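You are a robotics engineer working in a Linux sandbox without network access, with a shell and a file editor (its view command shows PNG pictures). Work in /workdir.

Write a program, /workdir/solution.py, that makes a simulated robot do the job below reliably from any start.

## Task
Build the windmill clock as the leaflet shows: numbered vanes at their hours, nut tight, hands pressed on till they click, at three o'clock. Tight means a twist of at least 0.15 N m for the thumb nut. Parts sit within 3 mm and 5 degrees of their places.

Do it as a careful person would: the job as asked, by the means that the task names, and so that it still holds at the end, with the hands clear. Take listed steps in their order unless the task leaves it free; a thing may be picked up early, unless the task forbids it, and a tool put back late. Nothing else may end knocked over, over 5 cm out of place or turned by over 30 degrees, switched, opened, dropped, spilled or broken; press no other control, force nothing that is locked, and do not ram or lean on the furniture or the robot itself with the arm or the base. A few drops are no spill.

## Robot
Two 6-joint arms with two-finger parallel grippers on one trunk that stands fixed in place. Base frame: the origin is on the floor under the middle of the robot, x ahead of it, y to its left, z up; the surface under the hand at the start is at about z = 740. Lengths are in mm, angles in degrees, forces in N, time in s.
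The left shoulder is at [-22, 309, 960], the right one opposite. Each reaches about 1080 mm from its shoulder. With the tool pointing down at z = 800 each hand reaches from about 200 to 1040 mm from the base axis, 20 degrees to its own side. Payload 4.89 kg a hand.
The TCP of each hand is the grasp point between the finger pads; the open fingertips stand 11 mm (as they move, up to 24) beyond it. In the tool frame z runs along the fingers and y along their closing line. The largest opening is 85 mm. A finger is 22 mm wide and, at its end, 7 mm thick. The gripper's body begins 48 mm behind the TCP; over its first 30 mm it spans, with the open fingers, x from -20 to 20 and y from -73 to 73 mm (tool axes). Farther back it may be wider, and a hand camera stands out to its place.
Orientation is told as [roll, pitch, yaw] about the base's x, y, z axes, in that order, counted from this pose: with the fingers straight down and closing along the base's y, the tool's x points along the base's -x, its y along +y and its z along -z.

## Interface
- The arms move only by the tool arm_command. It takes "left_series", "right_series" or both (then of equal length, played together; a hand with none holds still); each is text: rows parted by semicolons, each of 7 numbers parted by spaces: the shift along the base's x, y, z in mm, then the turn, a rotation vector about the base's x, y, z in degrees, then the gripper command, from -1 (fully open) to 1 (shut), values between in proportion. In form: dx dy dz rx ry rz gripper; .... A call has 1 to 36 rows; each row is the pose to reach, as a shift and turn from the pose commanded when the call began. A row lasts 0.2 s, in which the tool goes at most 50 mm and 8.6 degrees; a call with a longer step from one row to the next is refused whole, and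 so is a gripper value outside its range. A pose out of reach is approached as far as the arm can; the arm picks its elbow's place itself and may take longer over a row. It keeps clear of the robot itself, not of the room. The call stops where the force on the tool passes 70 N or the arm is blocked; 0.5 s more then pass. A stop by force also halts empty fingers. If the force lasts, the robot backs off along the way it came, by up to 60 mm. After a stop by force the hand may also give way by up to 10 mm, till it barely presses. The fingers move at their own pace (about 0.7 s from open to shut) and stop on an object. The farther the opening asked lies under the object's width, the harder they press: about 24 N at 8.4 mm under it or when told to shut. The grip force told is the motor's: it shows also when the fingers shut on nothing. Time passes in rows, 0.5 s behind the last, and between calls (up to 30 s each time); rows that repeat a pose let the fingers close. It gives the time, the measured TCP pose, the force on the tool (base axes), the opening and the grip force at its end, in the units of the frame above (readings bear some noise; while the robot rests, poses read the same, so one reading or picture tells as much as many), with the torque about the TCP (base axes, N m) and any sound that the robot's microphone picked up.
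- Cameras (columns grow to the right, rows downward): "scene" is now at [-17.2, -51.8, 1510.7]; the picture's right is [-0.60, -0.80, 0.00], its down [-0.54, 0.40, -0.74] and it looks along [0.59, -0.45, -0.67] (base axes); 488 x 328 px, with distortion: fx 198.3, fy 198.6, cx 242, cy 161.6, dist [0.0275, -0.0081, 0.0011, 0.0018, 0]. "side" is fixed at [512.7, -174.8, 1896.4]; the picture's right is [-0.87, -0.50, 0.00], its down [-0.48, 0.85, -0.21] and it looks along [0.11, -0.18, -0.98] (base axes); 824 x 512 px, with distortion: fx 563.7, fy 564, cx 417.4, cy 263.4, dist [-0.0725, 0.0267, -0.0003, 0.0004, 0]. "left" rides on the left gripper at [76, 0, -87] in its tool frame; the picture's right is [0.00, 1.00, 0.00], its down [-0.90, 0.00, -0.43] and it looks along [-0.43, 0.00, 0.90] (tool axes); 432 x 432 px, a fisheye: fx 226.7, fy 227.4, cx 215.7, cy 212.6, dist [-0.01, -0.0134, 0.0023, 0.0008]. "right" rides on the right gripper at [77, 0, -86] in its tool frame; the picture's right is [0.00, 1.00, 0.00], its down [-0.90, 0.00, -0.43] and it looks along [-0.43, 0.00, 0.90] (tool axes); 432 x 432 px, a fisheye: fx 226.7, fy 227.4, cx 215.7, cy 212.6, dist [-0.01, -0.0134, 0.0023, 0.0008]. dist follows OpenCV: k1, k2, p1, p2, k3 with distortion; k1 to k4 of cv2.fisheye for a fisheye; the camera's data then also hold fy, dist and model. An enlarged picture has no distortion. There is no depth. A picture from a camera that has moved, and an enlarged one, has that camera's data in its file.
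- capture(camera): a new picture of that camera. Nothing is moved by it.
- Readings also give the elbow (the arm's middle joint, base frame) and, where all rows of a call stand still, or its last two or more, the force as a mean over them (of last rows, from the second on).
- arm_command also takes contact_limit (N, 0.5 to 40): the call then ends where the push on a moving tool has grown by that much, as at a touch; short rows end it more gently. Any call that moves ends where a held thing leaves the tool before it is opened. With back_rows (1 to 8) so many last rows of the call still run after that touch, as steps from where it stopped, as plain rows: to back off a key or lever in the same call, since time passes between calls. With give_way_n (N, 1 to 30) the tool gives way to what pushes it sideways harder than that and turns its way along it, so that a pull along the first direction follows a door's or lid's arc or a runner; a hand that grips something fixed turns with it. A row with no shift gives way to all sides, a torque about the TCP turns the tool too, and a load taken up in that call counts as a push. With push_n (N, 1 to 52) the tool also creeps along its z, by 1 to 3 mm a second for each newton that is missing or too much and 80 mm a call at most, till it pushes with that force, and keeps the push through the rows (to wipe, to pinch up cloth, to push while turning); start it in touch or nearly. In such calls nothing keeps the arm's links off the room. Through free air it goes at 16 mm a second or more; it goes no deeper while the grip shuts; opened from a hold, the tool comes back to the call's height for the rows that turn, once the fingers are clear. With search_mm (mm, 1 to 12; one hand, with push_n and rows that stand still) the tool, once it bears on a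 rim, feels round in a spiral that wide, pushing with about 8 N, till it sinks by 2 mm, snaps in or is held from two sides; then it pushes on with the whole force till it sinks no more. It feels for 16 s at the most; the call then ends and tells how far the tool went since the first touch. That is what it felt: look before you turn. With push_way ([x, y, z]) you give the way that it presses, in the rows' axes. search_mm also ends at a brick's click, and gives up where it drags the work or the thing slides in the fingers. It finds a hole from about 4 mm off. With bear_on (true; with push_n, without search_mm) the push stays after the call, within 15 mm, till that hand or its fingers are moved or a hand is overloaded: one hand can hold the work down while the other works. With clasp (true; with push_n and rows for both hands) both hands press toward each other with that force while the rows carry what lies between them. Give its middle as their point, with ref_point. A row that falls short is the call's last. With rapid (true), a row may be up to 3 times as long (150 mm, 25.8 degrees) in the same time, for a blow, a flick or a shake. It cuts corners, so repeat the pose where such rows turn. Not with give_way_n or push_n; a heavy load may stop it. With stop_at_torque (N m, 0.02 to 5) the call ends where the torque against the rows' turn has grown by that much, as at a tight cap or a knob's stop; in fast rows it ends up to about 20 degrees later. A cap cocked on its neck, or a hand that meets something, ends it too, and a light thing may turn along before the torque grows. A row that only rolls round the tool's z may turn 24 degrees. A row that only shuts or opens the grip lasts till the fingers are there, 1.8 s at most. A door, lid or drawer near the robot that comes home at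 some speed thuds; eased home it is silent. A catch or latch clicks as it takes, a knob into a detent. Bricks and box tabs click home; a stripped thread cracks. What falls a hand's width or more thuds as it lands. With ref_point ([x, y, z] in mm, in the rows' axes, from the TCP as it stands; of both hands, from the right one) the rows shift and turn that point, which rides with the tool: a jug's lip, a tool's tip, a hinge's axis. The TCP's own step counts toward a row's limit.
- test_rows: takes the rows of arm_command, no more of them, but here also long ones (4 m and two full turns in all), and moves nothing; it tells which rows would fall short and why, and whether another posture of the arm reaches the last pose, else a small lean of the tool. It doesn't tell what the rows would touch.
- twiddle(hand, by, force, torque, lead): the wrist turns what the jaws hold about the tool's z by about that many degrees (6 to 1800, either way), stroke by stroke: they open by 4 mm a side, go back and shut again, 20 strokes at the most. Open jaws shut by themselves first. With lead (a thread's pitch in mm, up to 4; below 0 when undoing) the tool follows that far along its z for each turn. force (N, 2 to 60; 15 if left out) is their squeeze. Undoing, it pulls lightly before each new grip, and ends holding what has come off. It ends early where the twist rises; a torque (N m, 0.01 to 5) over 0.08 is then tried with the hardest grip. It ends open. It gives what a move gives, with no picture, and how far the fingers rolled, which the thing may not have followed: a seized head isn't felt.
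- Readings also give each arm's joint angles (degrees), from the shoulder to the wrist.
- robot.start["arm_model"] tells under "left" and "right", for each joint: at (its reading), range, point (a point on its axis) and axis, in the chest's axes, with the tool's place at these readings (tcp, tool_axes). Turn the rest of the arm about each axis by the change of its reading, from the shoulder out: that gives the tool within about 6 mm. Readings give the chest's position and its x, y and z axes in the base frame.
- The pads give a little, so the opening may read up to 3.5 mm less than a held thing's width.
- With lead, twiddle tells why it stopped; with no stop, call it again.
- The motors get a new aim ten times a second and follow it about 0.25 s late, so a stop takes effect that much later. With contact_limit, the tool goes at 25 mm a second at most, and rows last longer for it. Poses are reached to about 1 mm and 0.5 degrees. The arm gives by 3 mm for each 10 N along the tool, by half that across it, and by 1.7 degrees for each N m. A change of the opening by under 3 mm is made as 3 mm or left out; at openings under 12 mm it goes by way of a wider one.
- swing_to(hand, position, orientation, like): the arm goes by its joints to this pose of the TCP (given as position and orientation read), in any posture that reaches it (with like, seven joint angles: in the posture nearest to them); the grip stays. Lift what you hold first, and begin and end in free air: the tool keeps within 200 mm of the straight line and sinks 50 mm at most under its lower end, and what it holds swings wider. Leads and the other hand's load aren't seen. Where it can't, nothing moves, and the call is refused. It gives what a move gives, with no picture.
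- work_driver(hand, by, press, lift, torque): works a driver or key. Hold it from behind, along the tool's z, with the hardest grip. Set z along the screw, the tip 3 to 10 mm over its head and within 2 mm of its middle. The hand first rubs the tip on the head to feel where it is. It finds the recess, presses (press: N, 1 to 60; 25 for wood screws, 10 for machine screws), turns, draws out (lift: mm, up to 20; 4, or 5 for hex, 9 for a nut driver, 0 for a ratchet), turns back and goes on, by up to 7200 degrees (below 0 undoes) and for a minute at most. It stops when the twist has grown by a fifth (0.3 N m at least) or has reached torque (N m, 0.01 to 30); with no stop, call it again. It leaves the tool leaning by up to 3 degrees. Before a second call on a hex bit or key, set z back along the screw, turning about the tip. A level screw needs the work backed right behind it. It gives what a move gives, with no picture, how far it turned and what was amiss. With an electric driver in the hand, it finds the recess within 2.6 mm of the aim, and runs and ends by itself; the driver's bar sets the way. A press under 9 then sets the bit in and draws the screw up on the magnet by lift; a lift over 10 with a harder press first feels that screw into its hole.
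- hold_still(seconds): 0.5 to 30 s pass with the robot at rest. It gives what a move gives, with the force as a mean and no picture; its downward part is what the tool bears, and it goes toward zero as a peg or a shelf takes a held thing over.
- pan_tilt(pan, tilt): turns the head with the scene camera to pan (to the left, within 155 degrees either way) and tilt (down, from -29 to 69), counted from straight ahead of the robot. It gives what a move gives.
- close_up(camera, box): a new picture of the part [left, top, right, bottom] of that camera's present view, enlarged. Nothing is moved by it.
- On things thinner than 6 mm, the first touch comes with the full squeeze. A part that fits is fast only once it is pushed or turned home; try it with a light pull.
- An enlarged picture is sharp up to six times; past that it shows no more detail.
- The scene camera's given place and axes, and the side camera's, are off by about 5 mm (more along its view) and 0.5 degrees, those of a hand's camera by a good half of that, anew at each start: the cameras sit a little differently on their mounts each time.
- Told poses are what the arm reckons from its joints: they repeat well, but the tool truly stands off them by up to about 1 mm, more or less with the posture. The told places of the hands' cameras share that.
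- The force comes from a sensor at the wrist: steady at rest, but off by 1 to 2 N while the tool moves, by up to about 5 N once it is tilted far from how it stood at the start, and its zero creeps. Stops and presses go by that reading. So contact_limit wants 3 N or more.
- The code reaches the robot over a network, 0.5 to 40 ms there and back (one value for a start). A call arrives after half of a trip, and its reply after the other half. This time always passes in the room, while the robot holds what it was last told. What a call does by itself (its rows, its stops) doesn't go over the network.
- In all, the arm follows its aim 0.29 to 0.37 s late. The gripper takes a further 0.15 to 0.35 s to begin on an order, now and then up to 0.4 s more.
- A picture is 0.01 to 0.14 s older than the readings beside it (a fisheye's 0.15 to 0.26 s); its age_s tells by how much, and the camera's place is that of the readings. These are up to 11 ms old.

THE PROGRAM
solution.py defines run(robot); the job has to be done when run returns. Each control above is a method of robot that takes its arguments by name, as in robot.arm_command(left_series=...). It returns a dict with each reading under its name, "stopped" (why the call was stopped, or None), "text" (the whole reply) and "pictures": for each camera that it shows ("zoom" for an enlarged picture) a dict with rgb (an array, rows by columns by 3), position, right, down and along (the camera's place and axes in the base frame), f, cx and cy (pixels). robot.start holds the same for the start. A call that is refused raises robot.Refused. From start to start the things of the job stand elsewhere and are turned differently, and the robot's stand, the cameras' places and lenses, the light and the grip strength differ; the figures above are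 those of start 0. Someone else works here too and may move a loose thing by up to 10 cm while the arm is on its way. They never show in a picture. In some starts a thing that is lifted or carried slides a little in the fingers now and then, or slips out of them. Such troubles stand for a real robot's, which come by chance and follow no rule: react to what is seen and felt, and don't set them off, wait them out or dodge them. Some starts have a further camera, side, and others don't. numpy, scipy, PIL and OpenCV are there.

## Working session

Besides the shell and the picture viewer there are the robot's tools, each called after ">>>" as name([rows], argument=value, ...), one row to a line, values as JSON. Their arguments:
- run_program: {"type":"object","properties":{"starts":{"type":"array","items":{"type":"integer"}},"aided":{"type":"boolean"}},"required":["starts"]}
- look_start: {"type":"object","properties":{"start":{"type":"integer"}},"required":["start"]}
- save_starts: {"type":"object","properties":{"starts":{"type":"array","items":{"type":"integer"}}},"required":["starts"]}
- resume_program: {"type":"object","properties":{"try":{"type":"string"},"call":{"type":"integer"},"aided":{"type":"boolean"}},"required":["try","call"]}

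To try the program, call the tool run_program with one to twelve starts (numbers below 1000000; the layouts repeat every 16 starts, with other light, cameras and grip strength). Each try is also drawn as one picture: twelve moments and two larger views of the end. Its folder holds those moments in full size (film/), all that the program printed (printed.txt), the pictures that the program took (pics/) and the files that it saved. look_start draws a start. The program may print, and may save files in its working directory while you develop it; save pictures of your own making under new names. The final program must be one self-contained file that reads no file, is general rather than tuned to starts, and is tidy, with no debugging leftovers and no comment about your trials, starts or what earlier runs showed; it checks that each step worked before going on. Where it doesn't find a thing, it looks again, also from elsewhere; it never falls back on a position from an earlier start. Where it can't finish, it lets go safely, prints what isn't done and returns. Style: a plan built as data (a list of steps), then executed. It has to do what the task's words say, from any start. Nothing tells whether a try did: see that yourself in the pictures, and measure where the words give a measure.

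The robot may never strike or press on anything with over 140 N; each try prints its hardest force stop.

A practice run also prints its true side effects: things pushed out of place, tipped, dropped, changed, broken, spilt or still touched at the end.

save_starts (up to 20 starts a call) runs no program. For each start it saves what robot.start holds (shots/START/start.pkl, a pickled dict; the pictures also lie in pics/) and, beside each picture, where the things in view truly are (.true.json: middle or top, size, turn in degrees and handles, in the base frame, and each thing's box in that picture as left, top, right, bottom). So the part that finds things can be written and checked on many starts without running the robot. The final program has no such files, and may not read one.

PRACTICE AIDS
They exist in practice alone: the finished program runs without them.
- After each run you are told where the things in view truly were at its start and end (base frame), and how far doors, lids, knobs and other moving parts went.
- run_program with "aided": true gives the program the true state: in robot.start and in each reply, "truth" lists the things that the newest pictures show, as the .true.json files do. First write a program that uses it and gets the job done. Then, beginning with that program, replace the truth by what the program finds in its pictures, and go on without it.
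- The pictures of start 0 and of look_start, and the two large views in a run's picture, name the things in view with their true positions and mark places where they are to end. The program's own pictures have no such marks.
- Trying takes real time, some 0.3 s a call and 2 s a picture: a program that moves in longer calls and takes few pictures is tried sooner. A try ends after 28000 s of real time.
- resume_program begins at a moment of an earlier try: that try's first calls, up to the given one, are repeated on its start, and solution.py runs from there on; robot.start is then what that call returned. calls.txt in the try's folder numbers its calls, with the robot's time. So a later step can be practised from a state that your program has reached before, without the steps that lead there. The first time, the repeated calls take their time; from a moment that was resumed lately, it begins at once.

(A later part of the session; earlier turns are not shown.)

>>> run_program(starts=[17,30,109,112,117,106,103,104,107,108])

```text
start 17: the program ran to its end; ended at 922 s after 608 calls; force stops 0; side effects: none; picture: runs/039_start17/film.png
truly, at the start (base frame, mm): plain vane middle [750.0, -230.0, 753.0], turned -90.0 degrees; plain vane middle [750.0, 200.0, 753.0], turned -90.0 degrees; number three vane middle [910.0, 266.0, 754.0], turned 90.0 degrees; plain vane middle [750.0, -362.0, 753.0], turned -90.0 degrees; plain vane middle [750.0, 266.0, 753.0], turned 90.0 degrees; number six vane middle [750.0, -296.0, 754.0], turned 90.0 degrees; plain vane middle [721.0, 425.0, 753.0], turned -110.0 degrees; plain vane middle [910.0, 200.0, 753.0], turned -90.0 degrees; number nine vane middle [750.0, 332.0, 754.0], turned -90.0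 degrees; plain vane middle [910.0, 332.0, 753.0], turned -90.0 degrees; plain vane middle [888.0, 433.0, 753.0], turned 113.0 degrees; hub cover middle [939.0, -259.0, 757.0], turned 12.0 degrees; thumb nut middle [783.0, -476.0, 750.0], turned -110.0 degrees; hour hand middle [888.0, -365.0, 754.0], turned 0.0 degrees; minute hand middle [905.0, -420.0, 754.0], turned -90.0 degrees; clock frame middle [852.0, -15.0, 787.0], turned -90.0 degrees
truly, at the end (base frame, mm): plain vane middle [917.0, -60.0, 773.0], turned -120.0 degrees; plain vane middle [791.0, -94.0, 773.0], turned 150.0 degrees; number three vane middle [837.0, -106.0, 774.0], turned -180.0 degrees; plain vane middle [883.0, -94.0, 773.0], turned -150.0 degrees; plain vane middle [757.0, 31.0, 773.0], turned 60.0 degrees; number six vane middle [745.0, -15.0, 774.0], turned 90.0 degrees; plain vane middle [916.0, 31.0, 773.0], turned -60.0 degrees; plain vane middle [758.0, -60.0, 773.0], turned 120.0 degrees; number nine vane middle [836.0, 78.0, 774.0], turned 1.0 degrees; plain vane middle [791.0, 65.0, 773.0], turned 31.0 degrees; plain vane middle [882.0, 65.0, 773.0], turned -29.0 degrees; hub cover middle [837.0, -14.0, 786.0], turned 7.0 degrees; thumb nut middle [837.0, -14.0, 799.0], turned 8.0 degrees; hour hand middle [837.0, -47.0, 811.0], turned -90.0 degrees; minute hand middle [887.0, -14.0, 822.0], turned -90.0 degrees
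set vane (plain at 10): the plain slipped or met something on its way
start nut (nut at 12): the nut slipped or met something on its way
start nut (nut at 12): the fingers did not get hold of the nut
The nut is tight: it bore 0.30 N m.
press hand (hour hand at 3): the hour hand slipped or met something on its way
reached step 22 of 22 calls 608 t 922.2 real 1967

start 30: the program ran to its end; ended at 836 s after 565 calls; force stops 0; side effects: none; picture: runs/039_start30/film.png
truly, at the start (base frame, mm): plain vane middle [800.0, -230.0, 753.0], turned -90.0 degrees; plain vane middle [800.0, 200.0, 753.0], turned -90.0 degrees; number three vane middle [960.0, 266.0, 754.0], turned 90.0 degrees; plain vane middle [800.0, -362.0, 753.0], turned -90.0 degrees; plain vane middle [800.0, 266.0, 753.0], turned 90.0 degrees; number six vane middle [800.0, -296.0, 754.0], turned 90.0 degrees; plain vane middle [788.0, 443.0, 752.0], turned 122.0 degrees; plain vane middle [960.0, 200.0, 753.0], turned -90.0 degrees; number nine vane middle [800.0, 332.0, 754.0], turned -90.0 degrees; plain vane middle [960.0, 332.0, 753.0], turned -90.0 degrees; plain vane middle [959.0, 438.0, 753.0], turned 105.0 degrees; hub cover middle [970.0, -265.0, 757.0], turned -90.0 degrees; thumb nut middle [789.0, -451.0, 754.0], turned -30.0 degrees; hour hand middle [938.0, -365.0, 754.0], turned 0.0 degrees; minute hand middle [884.0, -417.0, 754.0], turned 94.0 degrees; clock frame middle [902.0, -15.0, 787.0], turned -90.0 degrees
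truly, at the end (base frame, mm): plain vane middle [965.0, -61.0, 773.0], turned -120.0 degrees; plain vane middle [839.0, -95.0, 773.0], turned 151.0 degrees; number three vane middle [886.0, -107.0, 774.0], turned -180.0 degrees; plain vane middle [931.0, -94.0, 773.0], turned -150.0 degrees; plain vane middle [806.0, -62.0, 773.0], turned 120.0 degrees; number six vane middle [793.0, -15.0, 774.0], turned 90.0 degrees; plain vane middle [964.0, 31.0, 773.0], turned -60.0 degrees; plain vane middle [930.0, 65.0, 773.0], turned -30.0 degrees; number nine vane middle [885.0, 77.0, 774.0], turned 0.0 degrees; plain vane middle [838.0, 64.0, 773.0], turned 30.0 degrees; plain vane middle [805.0, 31.0, 773.0], turned 60.0 degrees; hub cover middle [885.0, -15.0, 786.0], turned -75.0 degrees; thumb nut middle [885.0, -15.0, 799.0], turned -50.0 degrees; hour hand middle [885.0, -47.0, 811.0], turned -90.0 degrees; minute hand middle [935.0, -15.0, 822.0], turned -90.0 degrees
set vane (plain at 1): the fingers did not get hold of the plain
set vane (plain at 1): the fingers did not get hold of the plain
set vane (plain at 2): the plain slipped or met something on its way
set vane (plain at 11): the plain slipped or met something on its way
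set vane (plain at 11): the plain slipped or met something on its way
The nut is tight: it bore 0.28 N m.
reached step 22 of 22 calls 565 t 836.2 real 1843

start 109: the program ran to its end; ended at 725 s after 476 calls; force stops 0; side effects: none; picture: runs/039_start109/film.png
truly, at the start (base frame, mm): plain vane middle [800.0, -180.0, 753.0], turned -90.0 degrees; plain vane middle [800.0, 250.0, 753.0], turned -90.0 degrees; number three vane middle [960.0, 316.0, 754.0], turned 90.0 degrees; plain vane middle [800.0, -312.0, 753.0], turned -90.0 degrees; plain vane middle [800.0, 316.0, 753.0], turned 90.0 degrees; number six vane middle [800.0, -246.0, 754.0], turned 90.0 degrees; plain vane middle [786.0, 482.0, 753.0], turned -87.0 degrees; plain vane middle [960.0, 250.0, 753.0], turned -90.0 degrees; number nine vane middle [800.0, 382.0, 754.0], turned -90.0 degrees; plain vane middle [960.0, 382.0, 753.0], turned -90.0 degrees; plain vane middle [960.0, 448.0, 753.0], turned 90.0 degrees; hub cover middle [959.0, -215.0, 757.0], turned -89.0 degrees; thumb nut middle [812.0, -401.0, 754.0], turned 47.0 degrees; hour hand middle [938.0, -315.0, 754.0], turned 0.0 degrees; minute hand middle [965.0, -434.0, 754.0], turned 151.0 degrees
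truly, at the end (base frame, mm): plain vane middle [930.0, -45.0, 773.0], turned -150.0 degrees; plain vane middle [964.0, -12.0, 773.0], turned -120.0 degrees; number three vane middle [884.0, -57.0, 774.0], turned 179.0 degrees; plain vane middle [837.0, -44.0, 773.0], turned 150.0 degrees; plain vane middle [804.0, -10.0, 773.0], turned 120.0 degrees; number six vane middle [792.0, 36.0, 774.0], turned 90.0 degrees; plain vane middle [964.0, 81.0, 773.0], turned -60.0 degrees; plain vane middle [839.0, 115.0, 773.0], turned 29.0 degrees; number nine vane middle [885.0, 127.0, 774.0], turned 0.0 degrees; plain vane middle [931.0, 114.0, 773.0], turned -30.0 degrees; plain vane middle [804.0, 82.0, 773.0], turned 60.0 degrees; hub cover middle [885.0, 35.0, 786.0], turned -96.0 degrees; thumb nut middle [884.0, 35.0, 799.0], turned 35.0 degrees; hour hand middle [884.0, 3.0, 811.0], turned -90.0 degrees; minute hand middle [934.0, 36.0, 822.0], turned -89.0 degrees; door middle [100.0, -622.0, 999.0], turned to 0.0 degrees (shut 0.0, open 100.0)
truly, parts that move: door turns from 0 (shut) to 100 (open) degrees: 0 at the start, 0 to 0 on the way, 0 at the end
The nut is tight: it bore 0.27 N m.
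reached step 22 of 22 calls 476 t 725.4 real 1681

start 112: the program ran to its end; ended at 1556 s after 723 calls; force stops 0; side effects: none; picture: runs/039_start112/film.png
truly, at the start (base frame, mm): plain vane middle [439.0, -551.0, 753.0], turned -135.0 degrees; plain vane middle [743.0, -247.0, 753.0], turned -135.0 degrees; number three vane middle [902.0, -314.0, 754.0], turned 45.0 degrees; plain vane middle [345.0, -645.0, 753.0], turned -135.0 degrees; plain vane middle [789.0, -201.0, 753.0], turned 45.0 degrees; number six vane middle [392.0, -598.0, 754.0], turned 45.0 degrees; plain vane middle [934.0, -92.0, 753.0], turned 149.0 degrees; plain vane middle [856.0, -360.0, 753.0], turned -135.0 degrees; number nine vane middle [836.0, -154.0, 754.0], turned -135.0 degrees; plain vane middle [949.0, -267.0, 753.0], turned -135.0 degrees; plain vane middle [1027.0, -177.0, 749.0], turned -135.0 degrees; hub cover middle [562.0, -712.0, 757.0], turned 20.0 degrees; thumb nut middle [311.0, -713.0, 754.0], turned 162.0 degrees; hour hand middle [440.0, -744.0, 754.0], turned -45.0 degrees; minute hand middle [351.0, -794.0, 754.0], turned 93.0 degrees
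truly, at the end (base frame, mm): plain vane middle [672.0, -550.0, 773.0], turned -164.0 degrees; plain vane middle [559.0, -486.0, 773.0], turned 105.0 degrees; number three vane middle [583.0, -527.0, 774.0], turned 135.0 degrees; plain vane middle [671.0, -373.0, 773.0], turned -14.0 degrees; plain vane middle [558.0, -439.0, 773.0], turned 75.0 degrees; number six vane middle [582.0, -397.0, 774.0], turned 45.0 degrees; plain vane middle [737.0, -437.0, 773.0], turned -75.0 degrees; plain vane middle [624.0, -551.0, 773.0], turned 165.0 degrees; number nine vane middle [712.0, -396.0, 774.0], turned -44.0 degrees; plain vane middle [623.0, -373.0, 773.0], turned 15.0 degrees; plain vane middle [1018.0, -191.0, 756.0], turned -158.0 degrees; hub cover middle [561.0, -714.0, 757.0], turned 20.0 degrees; thumb nut middle [309.0, -715.0, 754.0], turned 162.0 degrees; hour hand middle [439.0, -746.0, 754.0], turned -45.0 degrees; minute hand middle [349.0, -796.0, 754.0], turned 93.0 degrees; clock frame middle [660.0, -474.0, 787.0], turned -135.0 degrees
set vane (plain at 11): the plain is not seen well enough to be grasped
set vane (plain at 11): no plain is to be seen
set vane (plain at 11): no plain is to be seen
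set vane (plain at 11): no plain is to be seen
set vane (plain at 11): no plain is to be seen
set vane (plain at 11): no plain is to be seen
set vane (plain at 11): no plain is to be seen
reached step 12 of 22 calls 723 t 1556.0 real 2616

start 117: the program ran to its end; ended at 751 s after 484 calls; force stops 0; side effects: none; picture: runs/039_start117/film.png
truly, at the start (base frame, mm): plain vane middle [750.0, -180.0, 753.0], turned -90.0 degrees; plain vane middle [750.0, 250.0, 753.0], turned -90.0 degrees; number three vane middle [910.0, 316.0, 754.0], turned 90.0 degrees; plain vane middle [750.0, -312.0, 753.0], turned -90.0 degrees; plain vane middle [750.0, 316.0, 753.0], turned 90.0 degrees; number six vane middle [750.0, -246.0, 754.0], turned 90.0 degrees; plain vane middle [689.0, 483.0, 754.0], turned -6.0 degrees; plain vane middle [910.0, 250.0, 753.0], turned -90.0 degrees; number nine vane middle [750.0, 382.0, 754.0], turned -90.0 degrees; plain vane middle [910.0, 382.0, 753.0], turned -90.0 degrees; plain vane middle [910.0, 448.0, 753.0], turned 90.0 degrees; hub cover middle [920.0, -215.0, 757.0], turned -90.0 degrees; thumb nut middle [726.0, -386.0, 754.0], turned -176.0 degrees; hour hand middle [888.0, -315.0, 754.0], turned 0.0 degrees; minute hand middle [834.0, -452.0, 745.0], turned 108.0 degrees; clock frame middle [852.0, 35.0, 787.0], turned -90.0 degrees
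truly, at the end (base frame, mm): plain vane middle [916.0, -13.0, 773.0], turned -120.0 degrees; plain vane middle [882.0, -46.0, 773.0], turned -150.0 degrees; number three vane middle [835.0, -58.0, 774.0], turned 180.0 degrees; plain vane middle [882.0, 114.0, 773.0], turned -30.0 degrees; plain vane middle [756.0, -12.0, 773.0], turned 120.0 degrees; number six vane middle [743.0, 34.0, 774.0], turned 90.0 degrees; plain vane middle [916.0, 80.0, 773.0], turned -60.0 degrees; plain vane middle [789.0, -46.0, 773.0], turned 150.0 degrees; number nine vane middle [836.0, 126.0, 774.0], turned 0.0 degrees; plain vane middle [790.0, 114.0, 773.0], turned 30.0 degrees; plain vane middle [756.0, 81.0, 773.0], turned 60.0 degrees; hub cover middle [836.0, 34.0, 786.0], turned -65.0 degrees; thumb nut middle [836.0, 34.0, 799.0], turned 159.0 degrees; hour hand middle [836.0, 2.0, 811.0], turned -90.0 degrees; minute hand middle [885.0, 36.0, 822.0], turned -87.0 degrees
The nut is tight: it bore 0.24 N m.
reached step 22 of 22 calls 484 t 751.4 real 1521

start 106: the program ran to its end; ended at 719 s after 455 calls; force stops 0; side effects: none; picture: runs/039_start106/film.png
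truly, at the start (base frame, mm): plain vane middle [439.0, -551.0, 753.0], turned -135.0 degrees; plain vane middle [743.0, -247.0, 753.0], turned -135.0 degrees; number three vane middle [902.0, -314.0, 754.0], turned 45.0 degrees; plain vane middle [345.0, -645.0, 753.0], turned -135.0 degrees; plain vane middle [789.0, -201.0, 753.0], turned 45.0 degrees; number six vane middle [392.0, -598.0, 754.0], turned 45.0 degrees; plain vane middle [895.0, -58.0, 752.0], turned 64.0 degrees; plain vane middle [856.0, -360.0, 753.0], turned -135.0 degrees; number nine vane middle [836.0, -154.0, 754.0], turned -135.0 degrees; plain vane middle [949.0, -267.0, 753.0], turned -135.0 degrees; plain vane middle [974.0, -144.0, 753.0], turned -40.0 degrees; hub cover middle [534.0, -696.0, 757.0], turned -135.0 degrees; thumb nut middle [251.0, -702.0, 752.0], turned -14.0 degrees; hour hand middle [440.0, -744.0, 754.0], turned -45.0 degrees; minute hand middle [415.0, -781.0, 754.0], turned 45.0 degrees
truly, at the end (base frame, mm): plain vane middle [668.0, -549.0, 773.0], turned -167.0 degrees; plain vane middle [558.0, -478.0, 773.0], turned 103.0 degrees; number three vane middle [580.0, -521.0, 774.0], turned 133.0 degrees; plain vane middle [676.0, -371.0, 773.0], turned -18.0 degrees; plain vane middle [560.0, -431.0, 773.0], turned 73.0 degrees; number six vane middle [586.0, -390.0, 774.0], turned 42.0 degrees; plain vane middle [738.0, -439.0, 773.0], turned -78.0 degrees; plain vane middle [620.0, -547.0, 773.0], turned 163.0 degrees; number nine vane middle [716.0, -397.0, 774.0], turned -48.0 degrees; plain vane middle [628.0, -368.0, 773.0], turned 12.0 degrees; plain vane middle [736.0, -487.0, 773.0], turned -108.0 degrees; hub cover middle [648.0, -459.0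, 786.0], turned -143.0 degrees; thumb nut middle [648.0, -459.0, 799.0], turned 21.0 degrees; hour hand middle [624.0, -481.0, 811.0], turned -138.0 degrees; minute hand middle [681.0, -495.0, 822.0], turned -138.0 degrees; clock frame middle [659.0, -471.0, 787.0], turned -138.0 degrees
The nut is tight: it bore 0.28 N m.
reached step 22 of 22 calls 455 t 718.5 real 1569

start 103: the program ran to its end; ended at 728 s after 468 calls; force stops 0; side effects: none; picture: runs/039_start103/film.png
truly, at the start (base frame, mm): plain vane middle [750.0, -230.0, 753.0], turned -90.0 degrees; plain vane middle [750.0, 200.0, 753.0], turned -90.0 degrees; number three vane middle [910.0, 266.0, 754.0], turned 90.0 degrees; plain vane middle [750.0, -362.0, 753.0], turned -90.0 degrees; plain vane middle [750.0, 266.0, 753.0], turned 90.0 degrees; number six vane middle [750.0, -296.0, 754.0], turned 90.0 degrees; plain vane middle [727.0, 458.0, 751.0], turned 139.0 degrees; plain vane middle [910.0, 200.0, 753.0], turned -90.0 degrees; number nine vane middle [750.0, 332.0, 754.0], turned -90.0 degrees; plain vane middle [910.0, 332.0, 753.0], turned -90.0 degrees; plain vane middle [922.0, 400.0, 753.0], turned 89.0 degrees; hub cover middle [931.0, -476.0, 755.0], turned 41.0 degrees; thumb nut middle [765.0, -495.0, 745.0], turned -94.0 degrees; hour hand middle [888.0, -365.0, 754.0], turned 0.0 degrees; minute hand middle [771.0, -425.0, 754.0], turned 83.0 degrees
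truly, at the end (base frame, mm): plain vane middle [913.0, -60.0, 773.0], turned -120.0 degrees; plain vane middle [787.0, -94.0, 773.0], turned 150.0 degrees; number three vane middle [834.0, -107.0, 774.0], turned -180.0 degrees; plain vane middle [880.0, -93.0, 773.0], turned -150.0 degrees; plain vane middle [753.0, 31.0, 773.0], turned 60.0 degrees; number six vane middle [741.0, -14.0, 774.0], turned 90.0 degrees; plain vane middle [913.0, 32.0, 773.0], turned -60.0 degrees; plain vane middle [753.0, -61.0, 773.0], turned 121.0 degrees; number nine vane middle [833.0, 78.0, 774.0], turned 0.0 degrees; plain vane middle [787.0, 66.0, 773.0], turned 31.0 degrees; plain vane middle [880.0, 66.0, 773.0], turned -30.0 degrees; hub cover middle [833.0, -14.0, 786.0], turned 42.0 degrees; thumb nut middle [833.0, -14.0, 799.0], turned -111.0 degrees; hour hand middle [834.0, -47.0, 811.0], turned -89.0 degrees; minute hand middle [883.0, -14.0, 822.0], turned -89.0 degrees
The nut is tight: it bore 0.26 N m.
reached step 22 of 22 calls 468 t 727.7 real 1480

start 104: the program ran to its end; ended at 815 s after 499 calls; force stops 0; side effects: none; picture: runs/039_start104/film.png
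truly, at the start (base frame, mm): plain vane middle [750.0, -230.0, 753.0], turned -90.0 degrees; plain vane middle [750.0, 200.0, 753.0], turned -90.0 degrees; number three vane middle [910.0, 266.0, 754.0], turned 90.0 degrees; plain vane middle [750.0, -362.0, 753.0], turned -90.0 degrees; plain vane middle [750.0, 266.0, 753.0], turned 90.0 degrees; number six vane middle [750.0, -296.0, 754.0], turned 90.0 degrees; plain vane middle [706.0, 432.0, 753.0], turned 138.0 degrees; plain vane middle [910.0, 200.0, 753.0], turned -90.0 degrees; number nine vane middle [750.0, 332.0, 754.0], turned -90.0 degrees; plain vane middle [910.0, 332.0, 753.0], turned -90.0 degrees; plain vane middle [895.0, 436.0, 753.0], turned 173.0 degrees; hub cover middle [920.0, -265.0, 757.0], turned -90.0 degrees; thumb nut middle [734.0, -495.0, 745.0], turned -132.0 degrees; hour hand middle [888.0, -365.0, 754.0], turned 0.0 degrees; minute hand middle [890.0, -468.0, 754.0], turned -41.0 degrees; clock frame middle [852.0, -15.0, 787.0], turned -90.0 degrees
truly, at the end (base frame, mm): plain vane middle [915.0, -61.0, 773.0], turned -120.0 degrees; plain vane middle [788.0, -95.0, 773.0], turned 150.0 degrees; number three vane middle [834.0, -107.0, 774.0], turned 180.0 degrees; plain vane middle [881.0, -94.0, 773.0], turned -150.0 degrees; plain vane middle [755.0, 31.0, 773.0], turned 60.0 degrees; number six vane middle [742.0, -15.0, 774.0], turned 90.0 degrees; plain vane middle [881.0, 65.0, 773.0], turned -30.0 degrees; plain vane middle [755.0, -61.0, 773.0], turned 120.0 degrees; number nine vane middle [835.0, 78.0, 774.0], turned 0.0 degrees; plain vane middle [789.0, 65.0, 773.0], turned 30.0 degrees; plain vane middle [915.0, 31.0, 773.0], turned -60.0 degrees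; hub cover middle [835.0, -15.0, 786.0], turned -66.0 degrees; thumb nut middle [835.0, -15.0, 799.0], turned -142.0 degrees; hour hand middle [835.0, -47.0, 811.0], turned -89.0 degrees; minute hand middle [884.0, -14.0, 822.0], turned -89.0 degrees
The nut is tight: it bore 0.27 N m.
press hand (minute hand at 12): the fingers did not get hold of the minute hand
reached step 22 of 22 calls 499 t 815.1 real 1664

start 107: the program ran to its end; ended at 801 s after 510 calls; force stops 0; side effects: none; picture: runs/039_start107/film.png
truly, at the start (base frame, mm): plain vane middle [700.0, -230.0, 753.0], turned -90.0 degrees; plain vane middle [700.0, 200.0, 753.0], turned -90.0 degrees; number three vane middle [860.0, 266.0, 754.0], turned 90.0 degrees; plain vane middle [700.0, -362.0, 753.0], turned -90.0 degrees; plain vane middle [700.0, 266.0, 753.0], turned 90.0 degrees; number six vane middle [700.0, -296.0, 754.0], turned 90.0 degrees; plain vane middle [680.0, 442.0, 752.0], turned 91.0 degrees; plain vane middle [860.0, 200.0, 753.0], turned -90.0 degrees; number nine vane middle [700.0, 332.0, 754.0], turned -90.0 degrees; plain vane middle [860.0, 332.0, 753.0], turned -90.0 degrees; plain vane middle [952.0, 410.0, 753.0], turned 84.0 degrees; hub cover middle [870.0, -265.0, 757.0], turned -90.0 degrees; thumb nut middle [714.0, -457.0, 754.0], turned 116.0 degrees; hour hand middle [838.0, -365.0, 754.0], turned 0.0 degrees; minute hand middle [849.0, -492.0, 745.0], turned -99.0 degrees; clock frame middle [802.0, -15.0, 787.0], turned -90.0 degrees
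truly, at the end (base frame, mm): plain vane middle [867.0, -61.0, 773.0], turned -120.0 degrees; plain vane middle [833.0, -94.0, 773.0], turned -150.0 degrees; number three vane middle [787.0, -108.0, 774.0], turned -180.0 degrees; plain vane middle [741.0, -95.0, 773.0], turned 151.0 degrees; plain vane middle [707.0, -61.0, 773.0], turned 120.0 degrees; number six vane middle [694.0, -15.0, 774.0], turned 90.0 degrees; plain vane middle [867.0, 31.0, 773.0], turned -60.0 degrees; plain vane middle [740.0, 64.0, 773.0], turned 30.0 degrees; number nine vane middle [787.0, 76.0, 774.0], turned 0.0 degrees; plain vane middle [833.0, 65.0, 773.0], turned -30.0 degrees; plain vane middle [706.0, 31.0, 773.0], turned 60.0 degrees; hub cover middle [786.0, -15.0, 786.0], turned -75.0 degrees; thumb nut middle [787.0, -15.0, 799.0], turned 99.0 degrees; hour hand middle [787.0, -48.0, 811.0], turned -90.0 degrees; minute hand middle [836.0, -15.0, 822.0], turned -90.0 degrees
set vane (VI at 6): the VI slipped or met something on its way
set vane (plain at 8): the plain slipped or met something on its way
The nut is tight: it bore 0.27 N m.
reached step 22 of 22 calls 510 t 800.7 real 1694

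start 108: the program ran to its end; ended at 720 s after 455 calls; force stops 0; side effects: none; picture: runs/039_start108/film.png
truly, at the start (base frame, mm): plain vane middle [700.0, -180.0, 753.0], turned -90.0 degrees; plain vane middle [700.0, 250.0, 753.0], turned -90.0 degrees; number three vane middle [860.0, 316.0, 754.0], turned 90.0 degrees; plain vane middle [700.0, -312.0, 753.0], turned -90.0 degrees; plain vane middle [700.0, 316.0, 753.0], turned 90.0 degrees; number six vane middle [700.0, -246.0, 754.0], turned 90.0 degrees; plain vane middle [714.0, 461.0, 753.0], turned 74.0 degrees; plain vane middle [860.0, 250.0, 753.0], turned -90.0 degrees; number nine vane middle [700.0, 382.0, 754.0], turned -90.0 degrees; plain vane middle [860.0, 382.0, 753.0], turned -90.0 degrees; plain vane middle [860.0, 448.0, 753.0], turned 90.0 degrees; hub cover middle [881.0, -230.0, 757.0], turned -88.0 degrees; thumb nut middle [733.0, -367.0, 754.0], turned 114.0 degrees; hour hand middle [814.0, -348.0, 754.0], turned -44.0 degrees; minute hand middle [792.0, -446.0, 745.0], turned -95.0 degrees; clock frame middle [802.0, 35.0, 787.0], turned -90.0 degrees
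truly, at the end (base frame, mm): plain vane middle [866.0, -12.0, 773.0], turned -121.0 degrees; plain vane middle [740.0, -43.0, 773.0], turned 150.0 degrees; number three vane middle [786.0, -56.0, 774.0], turned 180.0 degrees; plain vane middle [867.0, 80.0, 773.0], turned -61.0 degrees; plain vane middle [707.0, -9.0, 773.0], turned 119.0 degrees; number six vane middle [695.0, 37.0, 774.0], turned 89.0 degrees; plain vane middle [708.0, 83.0, 773.0], turned 59.0 degrees; plain vane middle [832.0, -45.0, 773.0], turned -150.0 degrees; number nine vane middle [788.0, 127.0, 774.0], turned -1.0 degrees; plain vane middle [742.0, 116.0, 773.0], turned 30.0 degrees; plain vane middle [834.0, 115.0, 773.0], turned -31.0 degrees; hub cover middle [787.0, 35.0, 786.0], turned -96.0 degrees; thumb nut middle [787.0, 36.0, 799.0], turned 96.0 degrees; hour hand middle [787.0, 3.0, 811.0], turned -91.0 degrees; minute hand middle [837.0, 35.0, 822.0], turned -91.0 degrees
The nut is tight: it bore 0.28 N m.
reached step 22 of 22 calls 455 t 719.5 real 1464
```

```bash
cd /workdir && grep -n "^STEP\|PRINT" runs/039_start112/log.txt | head -40; awk '/^STEP 12/{f=1} f' runs/039_start112/log.txt | grep -v " pic " | cut -c1-330 | head -90
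```

```text
1:STEP 0 look round call 0
35:STEP 1 draw frame near call 34
36:STEP 2 set vane (III at 3) call 34
56:STEP 3 set vane (VI at 6) call 50
74:STEP 4 set vane (IX at 9) call 64
92:STEP 5 set vane (plain at 1) call 78
114:STEP 6 set vane (plain at 2) call 95
136:STEP 7 set vane (plain at 4) call 112
159:STEP 8 set vane (plain at 5) call 130
177:STEP 9 set vane (plain at 7) call 144
196:STEP 10 set vane (plain at 8) call 159
215:STEP 11 set vane (plain at 10) call 174
238:STEP 12 set vane (plain at 11) call 192
279:PRINT set vane (plain at 11): the plain is not seen well enough to be grasped
297:STEP 12 set vane (plain at 11) call 238
374:PRINT set vane (plain at 11): no plain is to be seen
392:STEP 12 set vane (plain at 11) call 318
497:PRINT set vane (plain at 11): no plain is to be seen
515:STEP 12 set vane (plain at 11) call 423
566:PRINT set vane (plain at 11): no plain is to be seen
584:STEP 12 set vane (plain at 11) call 482
728:PRINT set vane (plain at 11): no plain is to be seen
746:STEP 12 set vane (plain at 11) call 620
797:PRINT set vane (plain at 11): no plain is to be seen
815:STEP 12 set vane (plain at 11) call 679
866:PRINT set vane (plain at 11): no plain is to be seen
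869:PRINT reached step 12 of 22 calls 723 t 1556.0 real 2616
STEP 12 set vane (plain at 11) call 192
  == choose (('plain', 11), '[1022.6 -178.9 749.8 | yaw -43.9 lean 17.3]', 'right', '[-56.8 -3.3 25.7 | yaw -13.0 lean 49.1]', 104.9, 21, 33, np.False_) cpu 0.0
#193 t309/450 arm_ r approach<take  (855.3 -277.1 874.8) (-13.1 -18.0 -18.2) w 32.8 F (-0.6 1.5 -0.9) Mz -0.02  
#194 t313/454 arm_ r approach<take  (951.6 -126.2 875.8) (-8.2 46.9 119.6) w 32.8 F (0.1 2.8 -0.8) Mz -0.21  
#195 t315/456 arm_ r approach<take  (961.2 -110.1 803.0) (8.5 49.4 142.3) w 32.8 F (-0.1 3.2 -0.6) Mz -0.23  
  == examine ('plain', '[1025.0 -177.8 745.9 | yaw -44.5 lean 17.7]', np.float64(0.88), '(2.5 1.1 -3.9 -0.9 -0.5 -0.6)') cpu 0.2
  == choose None cpu 0.0
#198 t321/463 arm_ r view<inspect  (963.8 -162.4 905.3) (-14.0 -22.0 -4.8) w 32.8 F (-0.1 1.8 -0.7) Mz -0.09  
#199 t325/468 arm_ r view<inspect  (965.5 -209.7 931.6) (5.1 9.3 -137.7) w 32.8 F (-0.7 1.0 0.0) Mz -0.03  
  == examine ('plain', '[1025.0 -177.3 748.6 | yaw -44.4 lean 14.5]', np.float64(0.74), '(-0.0 0.6 2.7 4.7 0.4 0.1)') cpu 0.2
  == choose (('plain', 11), '[1025.0 -177.3 748.6 | yaw -44.4 lean 14.5]', 'right', '[-56.8 -3.3 25.7 | yaw -13.0 lean 49.1]', 104.9, 21, 33, np.False_) cpu 0.0
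  == choose (('plain', 11), '[1025.0 -177.3 748.6 | yaw -44.4 lean 14.5]', 'right', '[-56.8 -3.3 25.7 | yaw -13.0 lean 49.1]', 104.9, 21, 33, np.False_) cpu 0.0
#202 t331/476 arm_ r approach<take  (964.8 -157.4 901.5) (-20.0 -18.7 10.3) w 32.8 F (-0.3 2.2 -0.4) Mz -0.09  
#203 t336/481 arm_ r approach<take  (964.2 -111.4 806.3) (4.0 47.4 138.5) w 32.8 F (-0.3 3.0 -0.7) Mz -0.2  
  == examine ('plain', '[1025.1 -178.1 745.0 | yaw -44.5 lean 17.6]', np.float64(0.88), '(0.1 -0.8 -3.5 -4.7 -0.7 -0.1)') cpu 0.2
  == choose None cpu 0.0
#206 t342/490 arm_ r view<inspect  (964.5 -161.3 903.4) (-13.4 -21.6 -3.7) w 32.8 F (0.0 2.2 -0.8) Mz -0.12  
#207 t347/496 arm_ r view<inspect  (964.4 -207.7 930.6) (4.3 9.4 -141.6) w 32.8 F (-0.8 0.7 -0.4) Mz -0.02  
  == examine ('plain', '[1024.8 -176.6 750.2 | yaw -44.5 lean 15.0]', np.float64(0.74), '(-0.3 1.5 5.2 4.9 1.6 -0.0)') cpu 0.2
  == choose (('plain', 11), '[1024.8 -176.6 750.2 | yaw -44.5 lean 15.0]', 'right', '[-38.5 -4.9 23.2 | yaw -18.9 lean 50.5]', 106.4, 26, 38, np.False_) cpu 0.0
  == choose (('plain', 11), '[1024.8 -176.6 750.2 | yaw -44.5 lean 15.0]', 'right', '[-38.5 -4.9 23.2 | yaw -18.9 lean 50.5]', 106.4, 26, 38, np.False_) cpu 0.0
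#210 t352/503 arm_ r approach<take  (969.1 -165.3 901.1) (-17.2 -21.0 7.4) w 38.1 F (-0.1 1.4 -0.3) Mz -0.06  
#211 t357/509 arm_ r approach<take  (974.0 -127.7 805.9) (-4.5 46.5 132.1) w 38.1 F (0.2 3.6 -0.5) Mz -0.28  
  == examine ('plain', '[1025.3 -178.3 744.4 | yaw -44.5 lean 17.9]', np.float64(0.81), '(0.5 -1.7 -5.8 -5.5 -1.8 -0.0)') cpu 0.2
  == choose None cpu 0.0
#214 t361/515 arm_ r view<inspect  (956.9 -179.9 930.3) (-3.6 9.7 172.0) w 38.1 F (-0.6 0.7 0.3) Mz -0.02  
  == examine ('plain', '[1025.0 -177.8 745.8 | yaw -44.5 lean 17.6]', np.float64(0.8), '(-0.3 0.5 1.4 0.9 0.6 -0.1)') cpu 0.2
  == choose None cpu 0.0
  == raking ('right', '[1045.1 -157.1 768.1 | yaw 45.5 lean 36.0]', '(-27.6 -28.1 0.0)') cpu 0.3
#217 t367/525 arm_ r rake<approach  (992.6 -174.5 903.9) (4.7 -21.0 25.7) w 0.0 F (-0.2 0.8 -0.1) Mz -0.04  
#218 t372/530 arm_ r rake<approach  (1029.0 -170.3 877.5) (11.2 33.4 -115.7) w 0.0 F (-0.5 0.7 0.6) Mz -0.06  
#219 t374/532 arm_ r rake<approach  (1032.5 -170.0 792.5) (0.1 36.2 -134.6) w 0.0 F (0.0 1.1 0.6) Mz -0.05  
#220 t376/535 arm_ r rake<approach {'contact_limit': 5} (1045.1 -156.6 768.5) (0.1 36.2 -134.6) w 0.0 F (0.1 0.7 0.5) Mz -0.04  
#221 t378/544 arm_ r rake<approach {'contact_limit': 8} (1020.9 -180.3 769.7) (0.2 36.5 -134.5) w 0.0 F (0.0 0.8 0.6) Mz -0.04  STOP stopped in row 9 (right hand): the force on the tool changed by as much as was asked; the commanded pose now lies on the row's line, as far along as t
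#222 t380/549 arm_ r rake<approach  (1006.7 -194.4 798.5) (0.2 36.6 -134.4) w 0.0 F (0.1 0.9 0.2) Mz -0.06  
PRINT set vane (plain at 11): the plain is not seen well enough to be grasped
#223 t384/553 arm_ r view<find_wheel  (623.1 -482.1 961.8) (0.2 0.9 -134.7) w 0.0 F (-0.7 0.3 0.0) Mz 0.01  
  == find_wheel [647.4 -459.8 749.8 | yaw -44.6 lean 0.0] cpu 1.5
#226 t389/564 arm_ r view<amiss  (619.7 -486.4 941.1) (13.5 -15.3 -46.3) w 0.0 F (-0.3 1.6 0.1) Mz -0.06  
     fit track_wheel 4338 0.71 [647.5 -459.9 749.8 | yaw -44.6 lean 0.0] (0.1 -0.1 -0.0 -0.0 -0.0 0.0)
  == amiss [] cpu 0.4
STEP 12 set vane (plain at 11) call 238
#239 t394/584 arm_ r view<survey  (846.1 -247.1 1152.2) (8.4 -5.8 -45.4) w 0.0 F (-0.9 0.6 0.1) Mz -0.01  
     fit survey 834 0.80 [648.4 -459.0 749.8 | yaw -45.1 lean 0.0] (-0.4 -0.3 -0.0 -0.0 0.0 -0.0)
  == survey ((np.float64(19.86898668421037), np.float64(350.0), 0), [('minute hand', '[400.1 -791.3 749.8 | yaw -177.4 lean 0.0]', np.float64(0.88)), ('nut', '[310.0 -712.8 749.8 | yaw -48.5 lean 0.0]', np.float64(0.84)), ('hour hand', '[416.5 -720.6 749.8 | yaw -44.9 lean 0.0]', np.float64(0.75)), ('cover', '[561.8 -711.9 749.8
  == choose None cpu 0.0
#245 t408/610 arm_ r view<inspect  (962.6 -221.4 937.1) (6.5 7.4 -124.9) w 0.0 F (-0.5 0.5 0.2) Mz 0.0  
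  == examine ('plain', '[1018.4 -183.2 746.3 | yaw -53.0 lean 23.3]', np.float64(0.79), '(2.2 0.4 -5.2 -2.1 -0.1 -0.9)') cpu 0.2
  == choose None cpu 0.0
  == raking ('right', '[1024.5 -134.6 768.0 | yaw -23.0 lean 36.0]', '(-15.4 -36.2 0.0)') cpu 0.4
#248 t414/618 arm_ r rake<approach  (985.7 -173.1 905.3) (-13.3 -18.5 21.8) w 0.0 F (-0.5 1.7 -0.2) Mz -0.07  
#249 t419/623 arm_ r rake<approach  (1007.7 -127.7 791.5) (0.1 35.7 157.3) w 0.0 F (0.1 2.8 -0.4) Mz -0.21  
#250 t422/625 arm_ r rake<approach {'contact_limit': 5} (1024.1 -134.6 767.3) (0.1 35.7 157.3) w 0.0 F (-0.3 2.6 -0.1) Mz -0.19  
#251 t424/632 arm_ r rake<approach {'contact_limit': 8} (1012.9 -161.2 768.1) (0.0 35.6 157.2) w 0.0 F (-0.4 2.1 0.2) Mz -0.16  STOP stopped in row 8 (right hand): the force on the tool changed by as much as was asked; the commanded pose now lies on the row's line, as far along as t
#252 t425/636 arm_ r rake<approach  (993.9 -152.3 795.9) (0.0 35.7 157.3) w 0.0 F (-0.1 2.9 -0.7) Mz -0.23  
#253 t430/641 arm_ r view<survey  (889.7 -219.4 1070.2) (-6.9 -15.6 15.8) w 0.0 F (-0.4 1.3 -0.5) Mz -0.06  
#254 t432/645 arm_ r view<survey  (845.9 -247.2 1152.5) (8.4 -5.5 -45.2) w 0.0 F (-0.6 0.8 -0.6) Mz -0.02  
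     fit survey 834 0.90 [647.6 -460.6 749.8 | yaw -45.2 lean 0.0] (-0.8 -1.6 -0.0 -0.0 0.0 -0.1)
  == survey ((np.float64(19.6371560694512), np.float64(350.0), 0), [('minute hand', '[400.1 -791.3 749.8 | yaw -177.4 lean 0.0]', np.float64(0.88)), ('nut', '[310.0 -712.8 749.8 | yaw -48.5 lean 0.0]', np.float64(0.84)), ('hour hand', '[416.5 -720.6 749.8 | yaw -44.9 lean 0.0]', np.float64(0.75)), ('cover', '[561.8 -711.9 749.8 
#260 t447/671 arm_ r view<survey  (417.8 -698.8 1157.8) (0.0 -0.2 -44.9) w 0.0 F (-0.5 0.4 -0.6) Mz 0.01  
     fit survey 834 0.80 [649.3 -460.9 749.8 | yaw -45.2 lean 0.0] (1.8 -0.4 -0.0 0.0 -0.0 0.0)
  == survey ((0, -330, 0), [('minute hand', '[398.3 -792.6 749.8 | yaw -177.5 lean 0.0]', np.float64(0.84)), ('nut', '[308.4 -714.0 749.8 | yaw -48.4 lean 0.0]', np.float64(0.81)), ('hour hand', '[415.0 -721.9 749.8 | yaw -45.0 lean 0.0]', np.float64(0.76)), ('cover', '[560.0 -713.2 749.8 | yaw -40.2 lean 0.0]', np.float64(0.76)
#266 t464/705 arm_ r view<survey  (819.0 -249.3 1151.8) (8.3 -5.6 -45.3) w 0.0 F (-0.2 -0.3 -0.5) Mz 0.01  
     fit survey 834 0.86 [647.5 -460.5 749.8 | yaw -45.2 lean 0.0] (-1.8 0.4 -0.0 -0.0 0.0 -0.0)
  == survey ((0, 330, 0), [('minute hand', '[398.3 -792.6 749.8 | yaw -177.5 lean 0.0]', np.float64(0.84)), ('nut', '[308.4 -714.0 749.8 | yaw -48.4 lean 0.0]', np.float64(0.81)), ('hour hand', '[415.0 -721.9 749.8 | yaw -45.0 lean 0.0]', np.float64(0.76)), ('cover', '[560.0 -713.2 749.8 | yaw -40.2 lean 0.0]', np.float64(0.76))
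#272 t478/733 arm_ r view<survey  (652.0 -465.7 1157.0) (0.0 -0.1 -44.8) w 0.0 F (-0.3 0.1 -0.2) Mz 0.0  
     fit survey 834 0.80 [647.0 -462.2 749.8 | yaw -45.2 lean 0.0] (-0.5 -1.7 -0.0 0.0 0.0 -0.0)
  == survey ((0, 0, 0), [('minute hand', '[398.3 -792.6 749.8 | yaw -177.5 lean 0.0]', np.float64(0.84)), ('nut', '[308.4 -714.0 749.8 | yaw -48.4 lean 0.0]', np.float64(0.81)), ('cover', '[559.5 -713.0 749.8 | yaw -25.2 lean 0.0]', np.float64(0.78)), ('hour hand', '[415.0 -721.9 749.8 | yaw -45.0 lean 0.0]', np.float64(0.76))])
#278 t496/766 arm_ r view<survey  (357.5 -803.7 1157.7) (-0.2 -0.2 -134.9) w 0.0 F (-0.2 -0.1 -0.5) Mz 0.02  
     fit survey 834 0.83 [648.1 -461.8 749.8 | yaw -45.2 lean 0.0] (0.6 -1.3 -0.0 0.0 -0.0 -0.0)
  == survey ((40, -440, 90), [('nut', '[307.9 -714.0 749.8 | yaw 43.1 lean 0.0]', np.float64(0.84)), ('hour hand', '[414.5 -721.6 749.8 | yaw -45.4 lean 0.0]', np.float64(0.82)), ('minute hand', '[397.5 -792.4 749.8 | yaw -176.6 lean 0.0]', np.float64(0.74)), ('cover', '[559.2 -713.2 749.8 | yaw 44.8 lean 0.0]', np.float64(0.7))
#284 t514/797 arm_ r view<survey  (754.3 -333.2 1140.4) (1.9 -15.6 7.3) w 0.0 F (-0.3 0.8 0.0) Mz -0.02  
#285 t516/799 arm_ r view<survey  (858.3 -209.2 1135.8) (-10.7 -17.6 46.6) w 0.0 F (-0.6 1.0 0.0) Mz -0.05  
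     fit survey 834 0.65 [647.2 -460.0 749.8 | yaw -45.2 lean 0.0] (-0.9 1.8 -0.0 -0.0 0.0 -0.0)
  == survey ((40, 440, 90), [('nut', '[307.9 -714.0 749.8 | yaw 43.1 lean 0.0]', np.float64(0.84)), ('hour hand', '[414.5 -721.6 749.8 | yaw -45.4 lean 0.0]', np.float64(0.82)), ('minute hand', '[397.5 -792.4 749.8 | yaw -176.6 lean 0.0]', np.float64(0.74)), ('cover', '[559.2 -713.2 749.8 | yaw 44.8 lean 0.0]', np.float64(0.7))]
#291 t532/827 arm_ r view<survey  (545.8 -559.7 1157.6) (-0.1 -0.4 45.1) w 0.0 F (-0.7 0.4 -0.2) Mz 0.01  
     fit survey 834 0.83 [647.0 -462.3 749.8 | yaw -45.2 lean 0.0] (-0.2 -2.3 -0.0 0.0 -0.0 0.0)
  == survey ((0, -150, 90), [('nut', '[307.9 -714.0 749.8 | yaw 43.1 lean 0.0]', np.float64(0.84)), ('hour hand', '[414.7 -721.2 749.8 | yaw -44.9 lean 0.0]', np.float64(0.83)), ('minute hand', '[397.5 -792.4 749.8 | yaw -176.6 lean 0.0]', np.float64(0.74)), ('cover', '[560.0 -712.9 749.8 | yaw 59.8 lean 0.0]', np.float64(0.73))
#297 t546/852 arm_ r view<survey  (758.6 -348.6 1157.3) (-0.1 -0.2 45.1) w 0.0 F (-0.8 -0.3 -0.2) Mz 0.02  
     fit survey 834 0.85 [644.5 -463.8 749.8 | yaw -45.2 lean 0.0] (-2.7 -3.8 -0.0 -0.0 0.0 0.0)
  == survey ((0, 150, 90), [('nut', '[307.9 -714.0 749.8 | yaw 43.1 lean 0.0]', np.float64(0.84)), ('hour hand', '[414.7 -721.2 749.8 | yaw -44.9 lean 0.0]', np.float64(0.83)), ('minute hand', '[397.5 -792.4 749.8 | yaw -176.6 lean 0.0]', np.float64(0.74)), ('cover', '[560.0 -712.9 749.8 | yaw 59.8 lean 0.0]', np.float64(0.73))]
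PRINT set vane (plain at 11): no plain is to be seen
#303 t564/885 arm_ r view<find_wheel  (672.7 -435.0 959.3) (-0.1 -0.3 45.1) w 0.0 F (-0.3 0.3 0.2) Mz 0.02  
  == find_wheel [646.8 -461.1 749.8 | yaw -44.7 lean 0.0] cpu 1.7
#306 t570/895 arm_ r view<amiss  (619.0 -486.7 941.3) (13.3 -15.2 -46.1) w 0.0 F (0.1 1.7 -0.3) Mz -0.06  
     fit track_wheel 4338 0.71 [646.7 -461.0 749.8 | yaw -44.7 lean 0.0] (-0.0 0.1 -0.0 -0.0 -0.0 0.0)
  == amiss [] cpu 0.4
STEP 12 set vane (plain at 11) call 318
#319 t574/909 arm_ r view<survey  (417.2 -698.0 1157.6) (0.0 -0.1 -45.0) w 0.0 F (-0.6 -0.1 -0.5) Mz 0.0  
     fit survey 834 0.76 [649.1 -461.1 749.8 | yaw -45.2 lean 0.0] (1.9 -1.1 -0.0 0.0 -0.0 0.0)
```

```bash
cd /workdir && awk '/^STEP 19/{f=1} f' runs/039_start117/log.txt | cut -c1-260 | head -90
```

```text
STEP 19 press hand (minute hand at 12) call 433
  == choose (('minute hand', 12), '[879.4 -436.3 741.0 | yaw -161.9 lean 0.0]', 'right', '[-2.5 -4.3 28.7 | yaw -120.0 lean 12.0]', 11.1, 18, 34, np.True_) cpu 0.0
#434 t701/1419 arm_ r approach<take  (882.4 -422.2 813.4) (0.0 -11.9 -101.2) w 34.3 F (-0.2 0.7 -0.9) Mz -0.02  
#436 pic right examine<approach
  == examine ('minute hand', '[879.5 -436.3 740.3 | yaw -161.8 lean 0.0]', np.float64(0.78), '(0.1 0.0 -0.6 -0.0 0.0 0.1)') cpu 0.2
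#437 t703/1423 arm_ r take<bring  (881.3 -426.5 792.8) (0.0 -11.9 -101.2) w 34.3 F (-0.1 0.8 -0.8) Mz -0.02  
#438 t705/1425 arm_ r take<bring {'contact_limit': 7} (880.9 -431.4 769.7) (0.0 -11.9 -101.2) w 34.3 F (0.0 0.4 -1.1) Mz -0.01  
#439 t706/1426 arm_ r set_opening<take  (881.0 -431.4 769.8) (0.0 -11.9 -101.2) w 17.7 F (0.0 0.6 -0.7) Mz 0.01  
#440 t711/1432 arm_ r carry<bring  (803.3 -15.4 863.4) (2.3 -9.4 44.7) w 17.7 F (0.6 1.3 -0.3) Mz -0.01  
#441 t712/1434 arm_ r carry<bring  (795.5 28.7 861.0) (-0.1 -12.1 60.3) w 17.7 F (0.7 1.6 0.1) Mz -0.01  
#443 pic right measure_load<measure_both
     fit measure_load 264 0.60 [796.8 33.2 831.6 | yaw -0.2 lean 0.2] (-1.7 0.3 -0.0 -0.0 -0.0 0.2)
     fit track_wheel 5247 0.68 [798.7 32.6 749.3 | yaw -0.8 lean 0.0] (0.2 0.0 0.0 0.0 -0.0 0.1)
#444 t714/1438 arm_ r line_up<bring  (797.5 27.8 861.0) (-0.1 -12.1 60.2) w 17.7 F (0.1 1.6 -0.3) Mz -0.04  
#446 pic right measure_load<measure_both
     fit measure_load 264 0.58 [799.1 32.4 831.7 | yaw -0.2 lean 0.2] (0.3 0.0 -0.0 -0.0 -0.0 0.0)
     fit track_wheel 5247 0.67 [798.9 32.8 749.3 | yaw -0.8 lean 0.0] (0.2 0.3 0.0 0.0 -0.0 -0.0)
#447 t718/1445 arm_ r settle<press_hand {'contact_limit': 9} (797.5 28.6 847.4) (-0.1 -12.2 60.2) w 17.7 F (0.3 1.6 3.9) Mz -0.01  
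  == settle 0.6 cpu 0.0
#449 pic right measure_load<measure_both
     fit measure_load 264 0.59 [799.3 33.7 818.0 | yaw -0.1 lean 0.3] (0.2 0.5 -0.0 -0.0 -0.0 0.1)
     fit track_wheel 5247 0.65 [799.0 32.9 749.3 | yaw -0.8 lean 0.0] (0.0 0.0 0.0 0.0 -0.0 -0.0)
  == point (0.4 0.9 0.6 0.2 -0.2 0.7) cpu 0.3
#450 t720/1452 arm_ r push_home<press_hand  (797.7 28.7 847.4) (-0.1 -12.2 60.3) w 17.7 F (-0.3 1.5 6.8) Mz 0.0  
#451 t721/1455 arm_ r push_home<press_hand  (797.7 28.6 847.3) (-0.1 -12.4 60.3) w 17.7 F (-1.9 3.1 10.2) Mz -0.01  
#452 t722/1459 arm_ r push_home<press_hand  (797.8 28.8 847.2) (-0.2 -12.4 60.3) w 17.7 F (-2.6 0.9 13.9) Mz 0.0  
#453 t723/1462 arm_ r push_home<press_hand  (797.5 28.9 845.7) (0.0 -12.3 60.3) w 17.2 F (-4.2 2.1 15.5) Mz -0.05 snap 
#454 t724/1467 arm_ r push_home<press_hand  (797.5 28.8 845.7) (-0.1 -12.0 60.2) w 17.2 F (1.0 3.9 0.0) Mz -0.05  
#455 t726/1470 arm_ r set_opening<let_go  (797.4 28.0 845.9) (0.0 -12.0 60.2) w 26.5 F (0.7 2.1 -0.2) Mz -0.01  
#456 t727/1471 arm_ r let_go<press_hand  (792.4 20.2 889.6) (0.0 -12.0 60.2) w 26.5 F (0.6 1.3 -0.1) Mz -0.03  
STEP 20 put frame back call 456
  == handle ('right', '[-134.0 -0.0 42.5 | yaw 180.0 lean 0.0]', '[835.0 34.6 749.3 | yaw -0.0 lean 0.0]') cpu 0.1
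#457 t730/1473 arm_ r slide_frame<put_frame_back  (664.9 34.4 826.6) (0.4 0.0 -0.3) w 64.5 F (0.5 1.3 -1.0) Mz 0.0  
#458 t732/1475 arm_ r slide_frame<put_frame_back {'contact_limit': 7} (664.7 34.7 791.5) (0.4 0.0 -0.3) w 64.5 F (-0.4 0.6 -1.0) Mz -0.01  
#459 t734/1480 arm_ r set_opening<slide_frame  (664.8 34.4 791.7) (0.2 0.0 -0.3) w 48.1 F (-0.4 0.6 -0.6) Mz -0.03  
#460 t737/1491 arm_ r slide_frame<put_frame_back {'contact_limit': 20} (700.4 34.5 791.5) (0.2 0.3 0.3) w 48.1 F (-2.6 1.0 -1.0) Mz 0.01  
#461 t738/1494 arm_ r set_opening<slide_frame  (701.5 34.4 791.6) (0.2 -0.2 0.3) w 64.7 F (-1.1 1.0 -0.7) Mz -0.03  
#462 t739/1495 arm_ r slide_frame<put_frame_back  (701.1 34.5 826.4) (0.2 -0.2 0.3) w 64.7 F (0.2 1.0 -1.4) Mz -0.04  
#463 t741/1497 arm_ r view<find_wheel  (826.6 9.9 959.2) (0.3 0.1 -39.5) w 64.7 F (0.3 0.9 -0.8) Mz -0.02  
#465 pic right find_wheel<slide_frame
  == find_wheel [834.2 34.2 749.3 | yaw -0.2 lean 0.0] cpu 2.1
STEP 21 check parts call 465
#466 t746/1505 arm_ r view<amiss  (828.0 5.2 942.4) (10.5 -17.4 -1.0) w 64.7 F (2.2 1.3 0.2) Mz 0.01  
#468 pic right amiss<check_parts
     fit track_wheel 5511 0.66 [834.2 34.2 749.3 | yaw -0.3 lean 0.0] (-0.0 -0.0 0.0 0.0 0.0 -0.1)
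#469 pic right confirms<amiss
#470 pic right confirms<amiss
#471 pic right confirms<amiss
#472 pic right confirms<amiss
#473 pic right confirms<amiss
#474 pic right confirms<amiss
#475 pic right confirms<amiss
#476 pic right confirms<amiss
#477 pic right confirms<amiss
#478 pic right confirms<amiss
#479 pic right confirms<amiss
#480 pic right confirms<amiss
#481 pic right confirms<amiss
#482 pic right confirms<amiss
#483 pic right confirms<amiss
  == amiss [] cpu 0.6
END 22 call 483
#484 t751/1522 arm_ r park<withdraw  (439.5 -357.0 1029.3) (0.1 0.0 0.6) w 64.7 F (0.4 0.9 -0.9) Mz -0.02  
PRINT reached step 22 of 22 calls 484 t 751.4 real 1521
```

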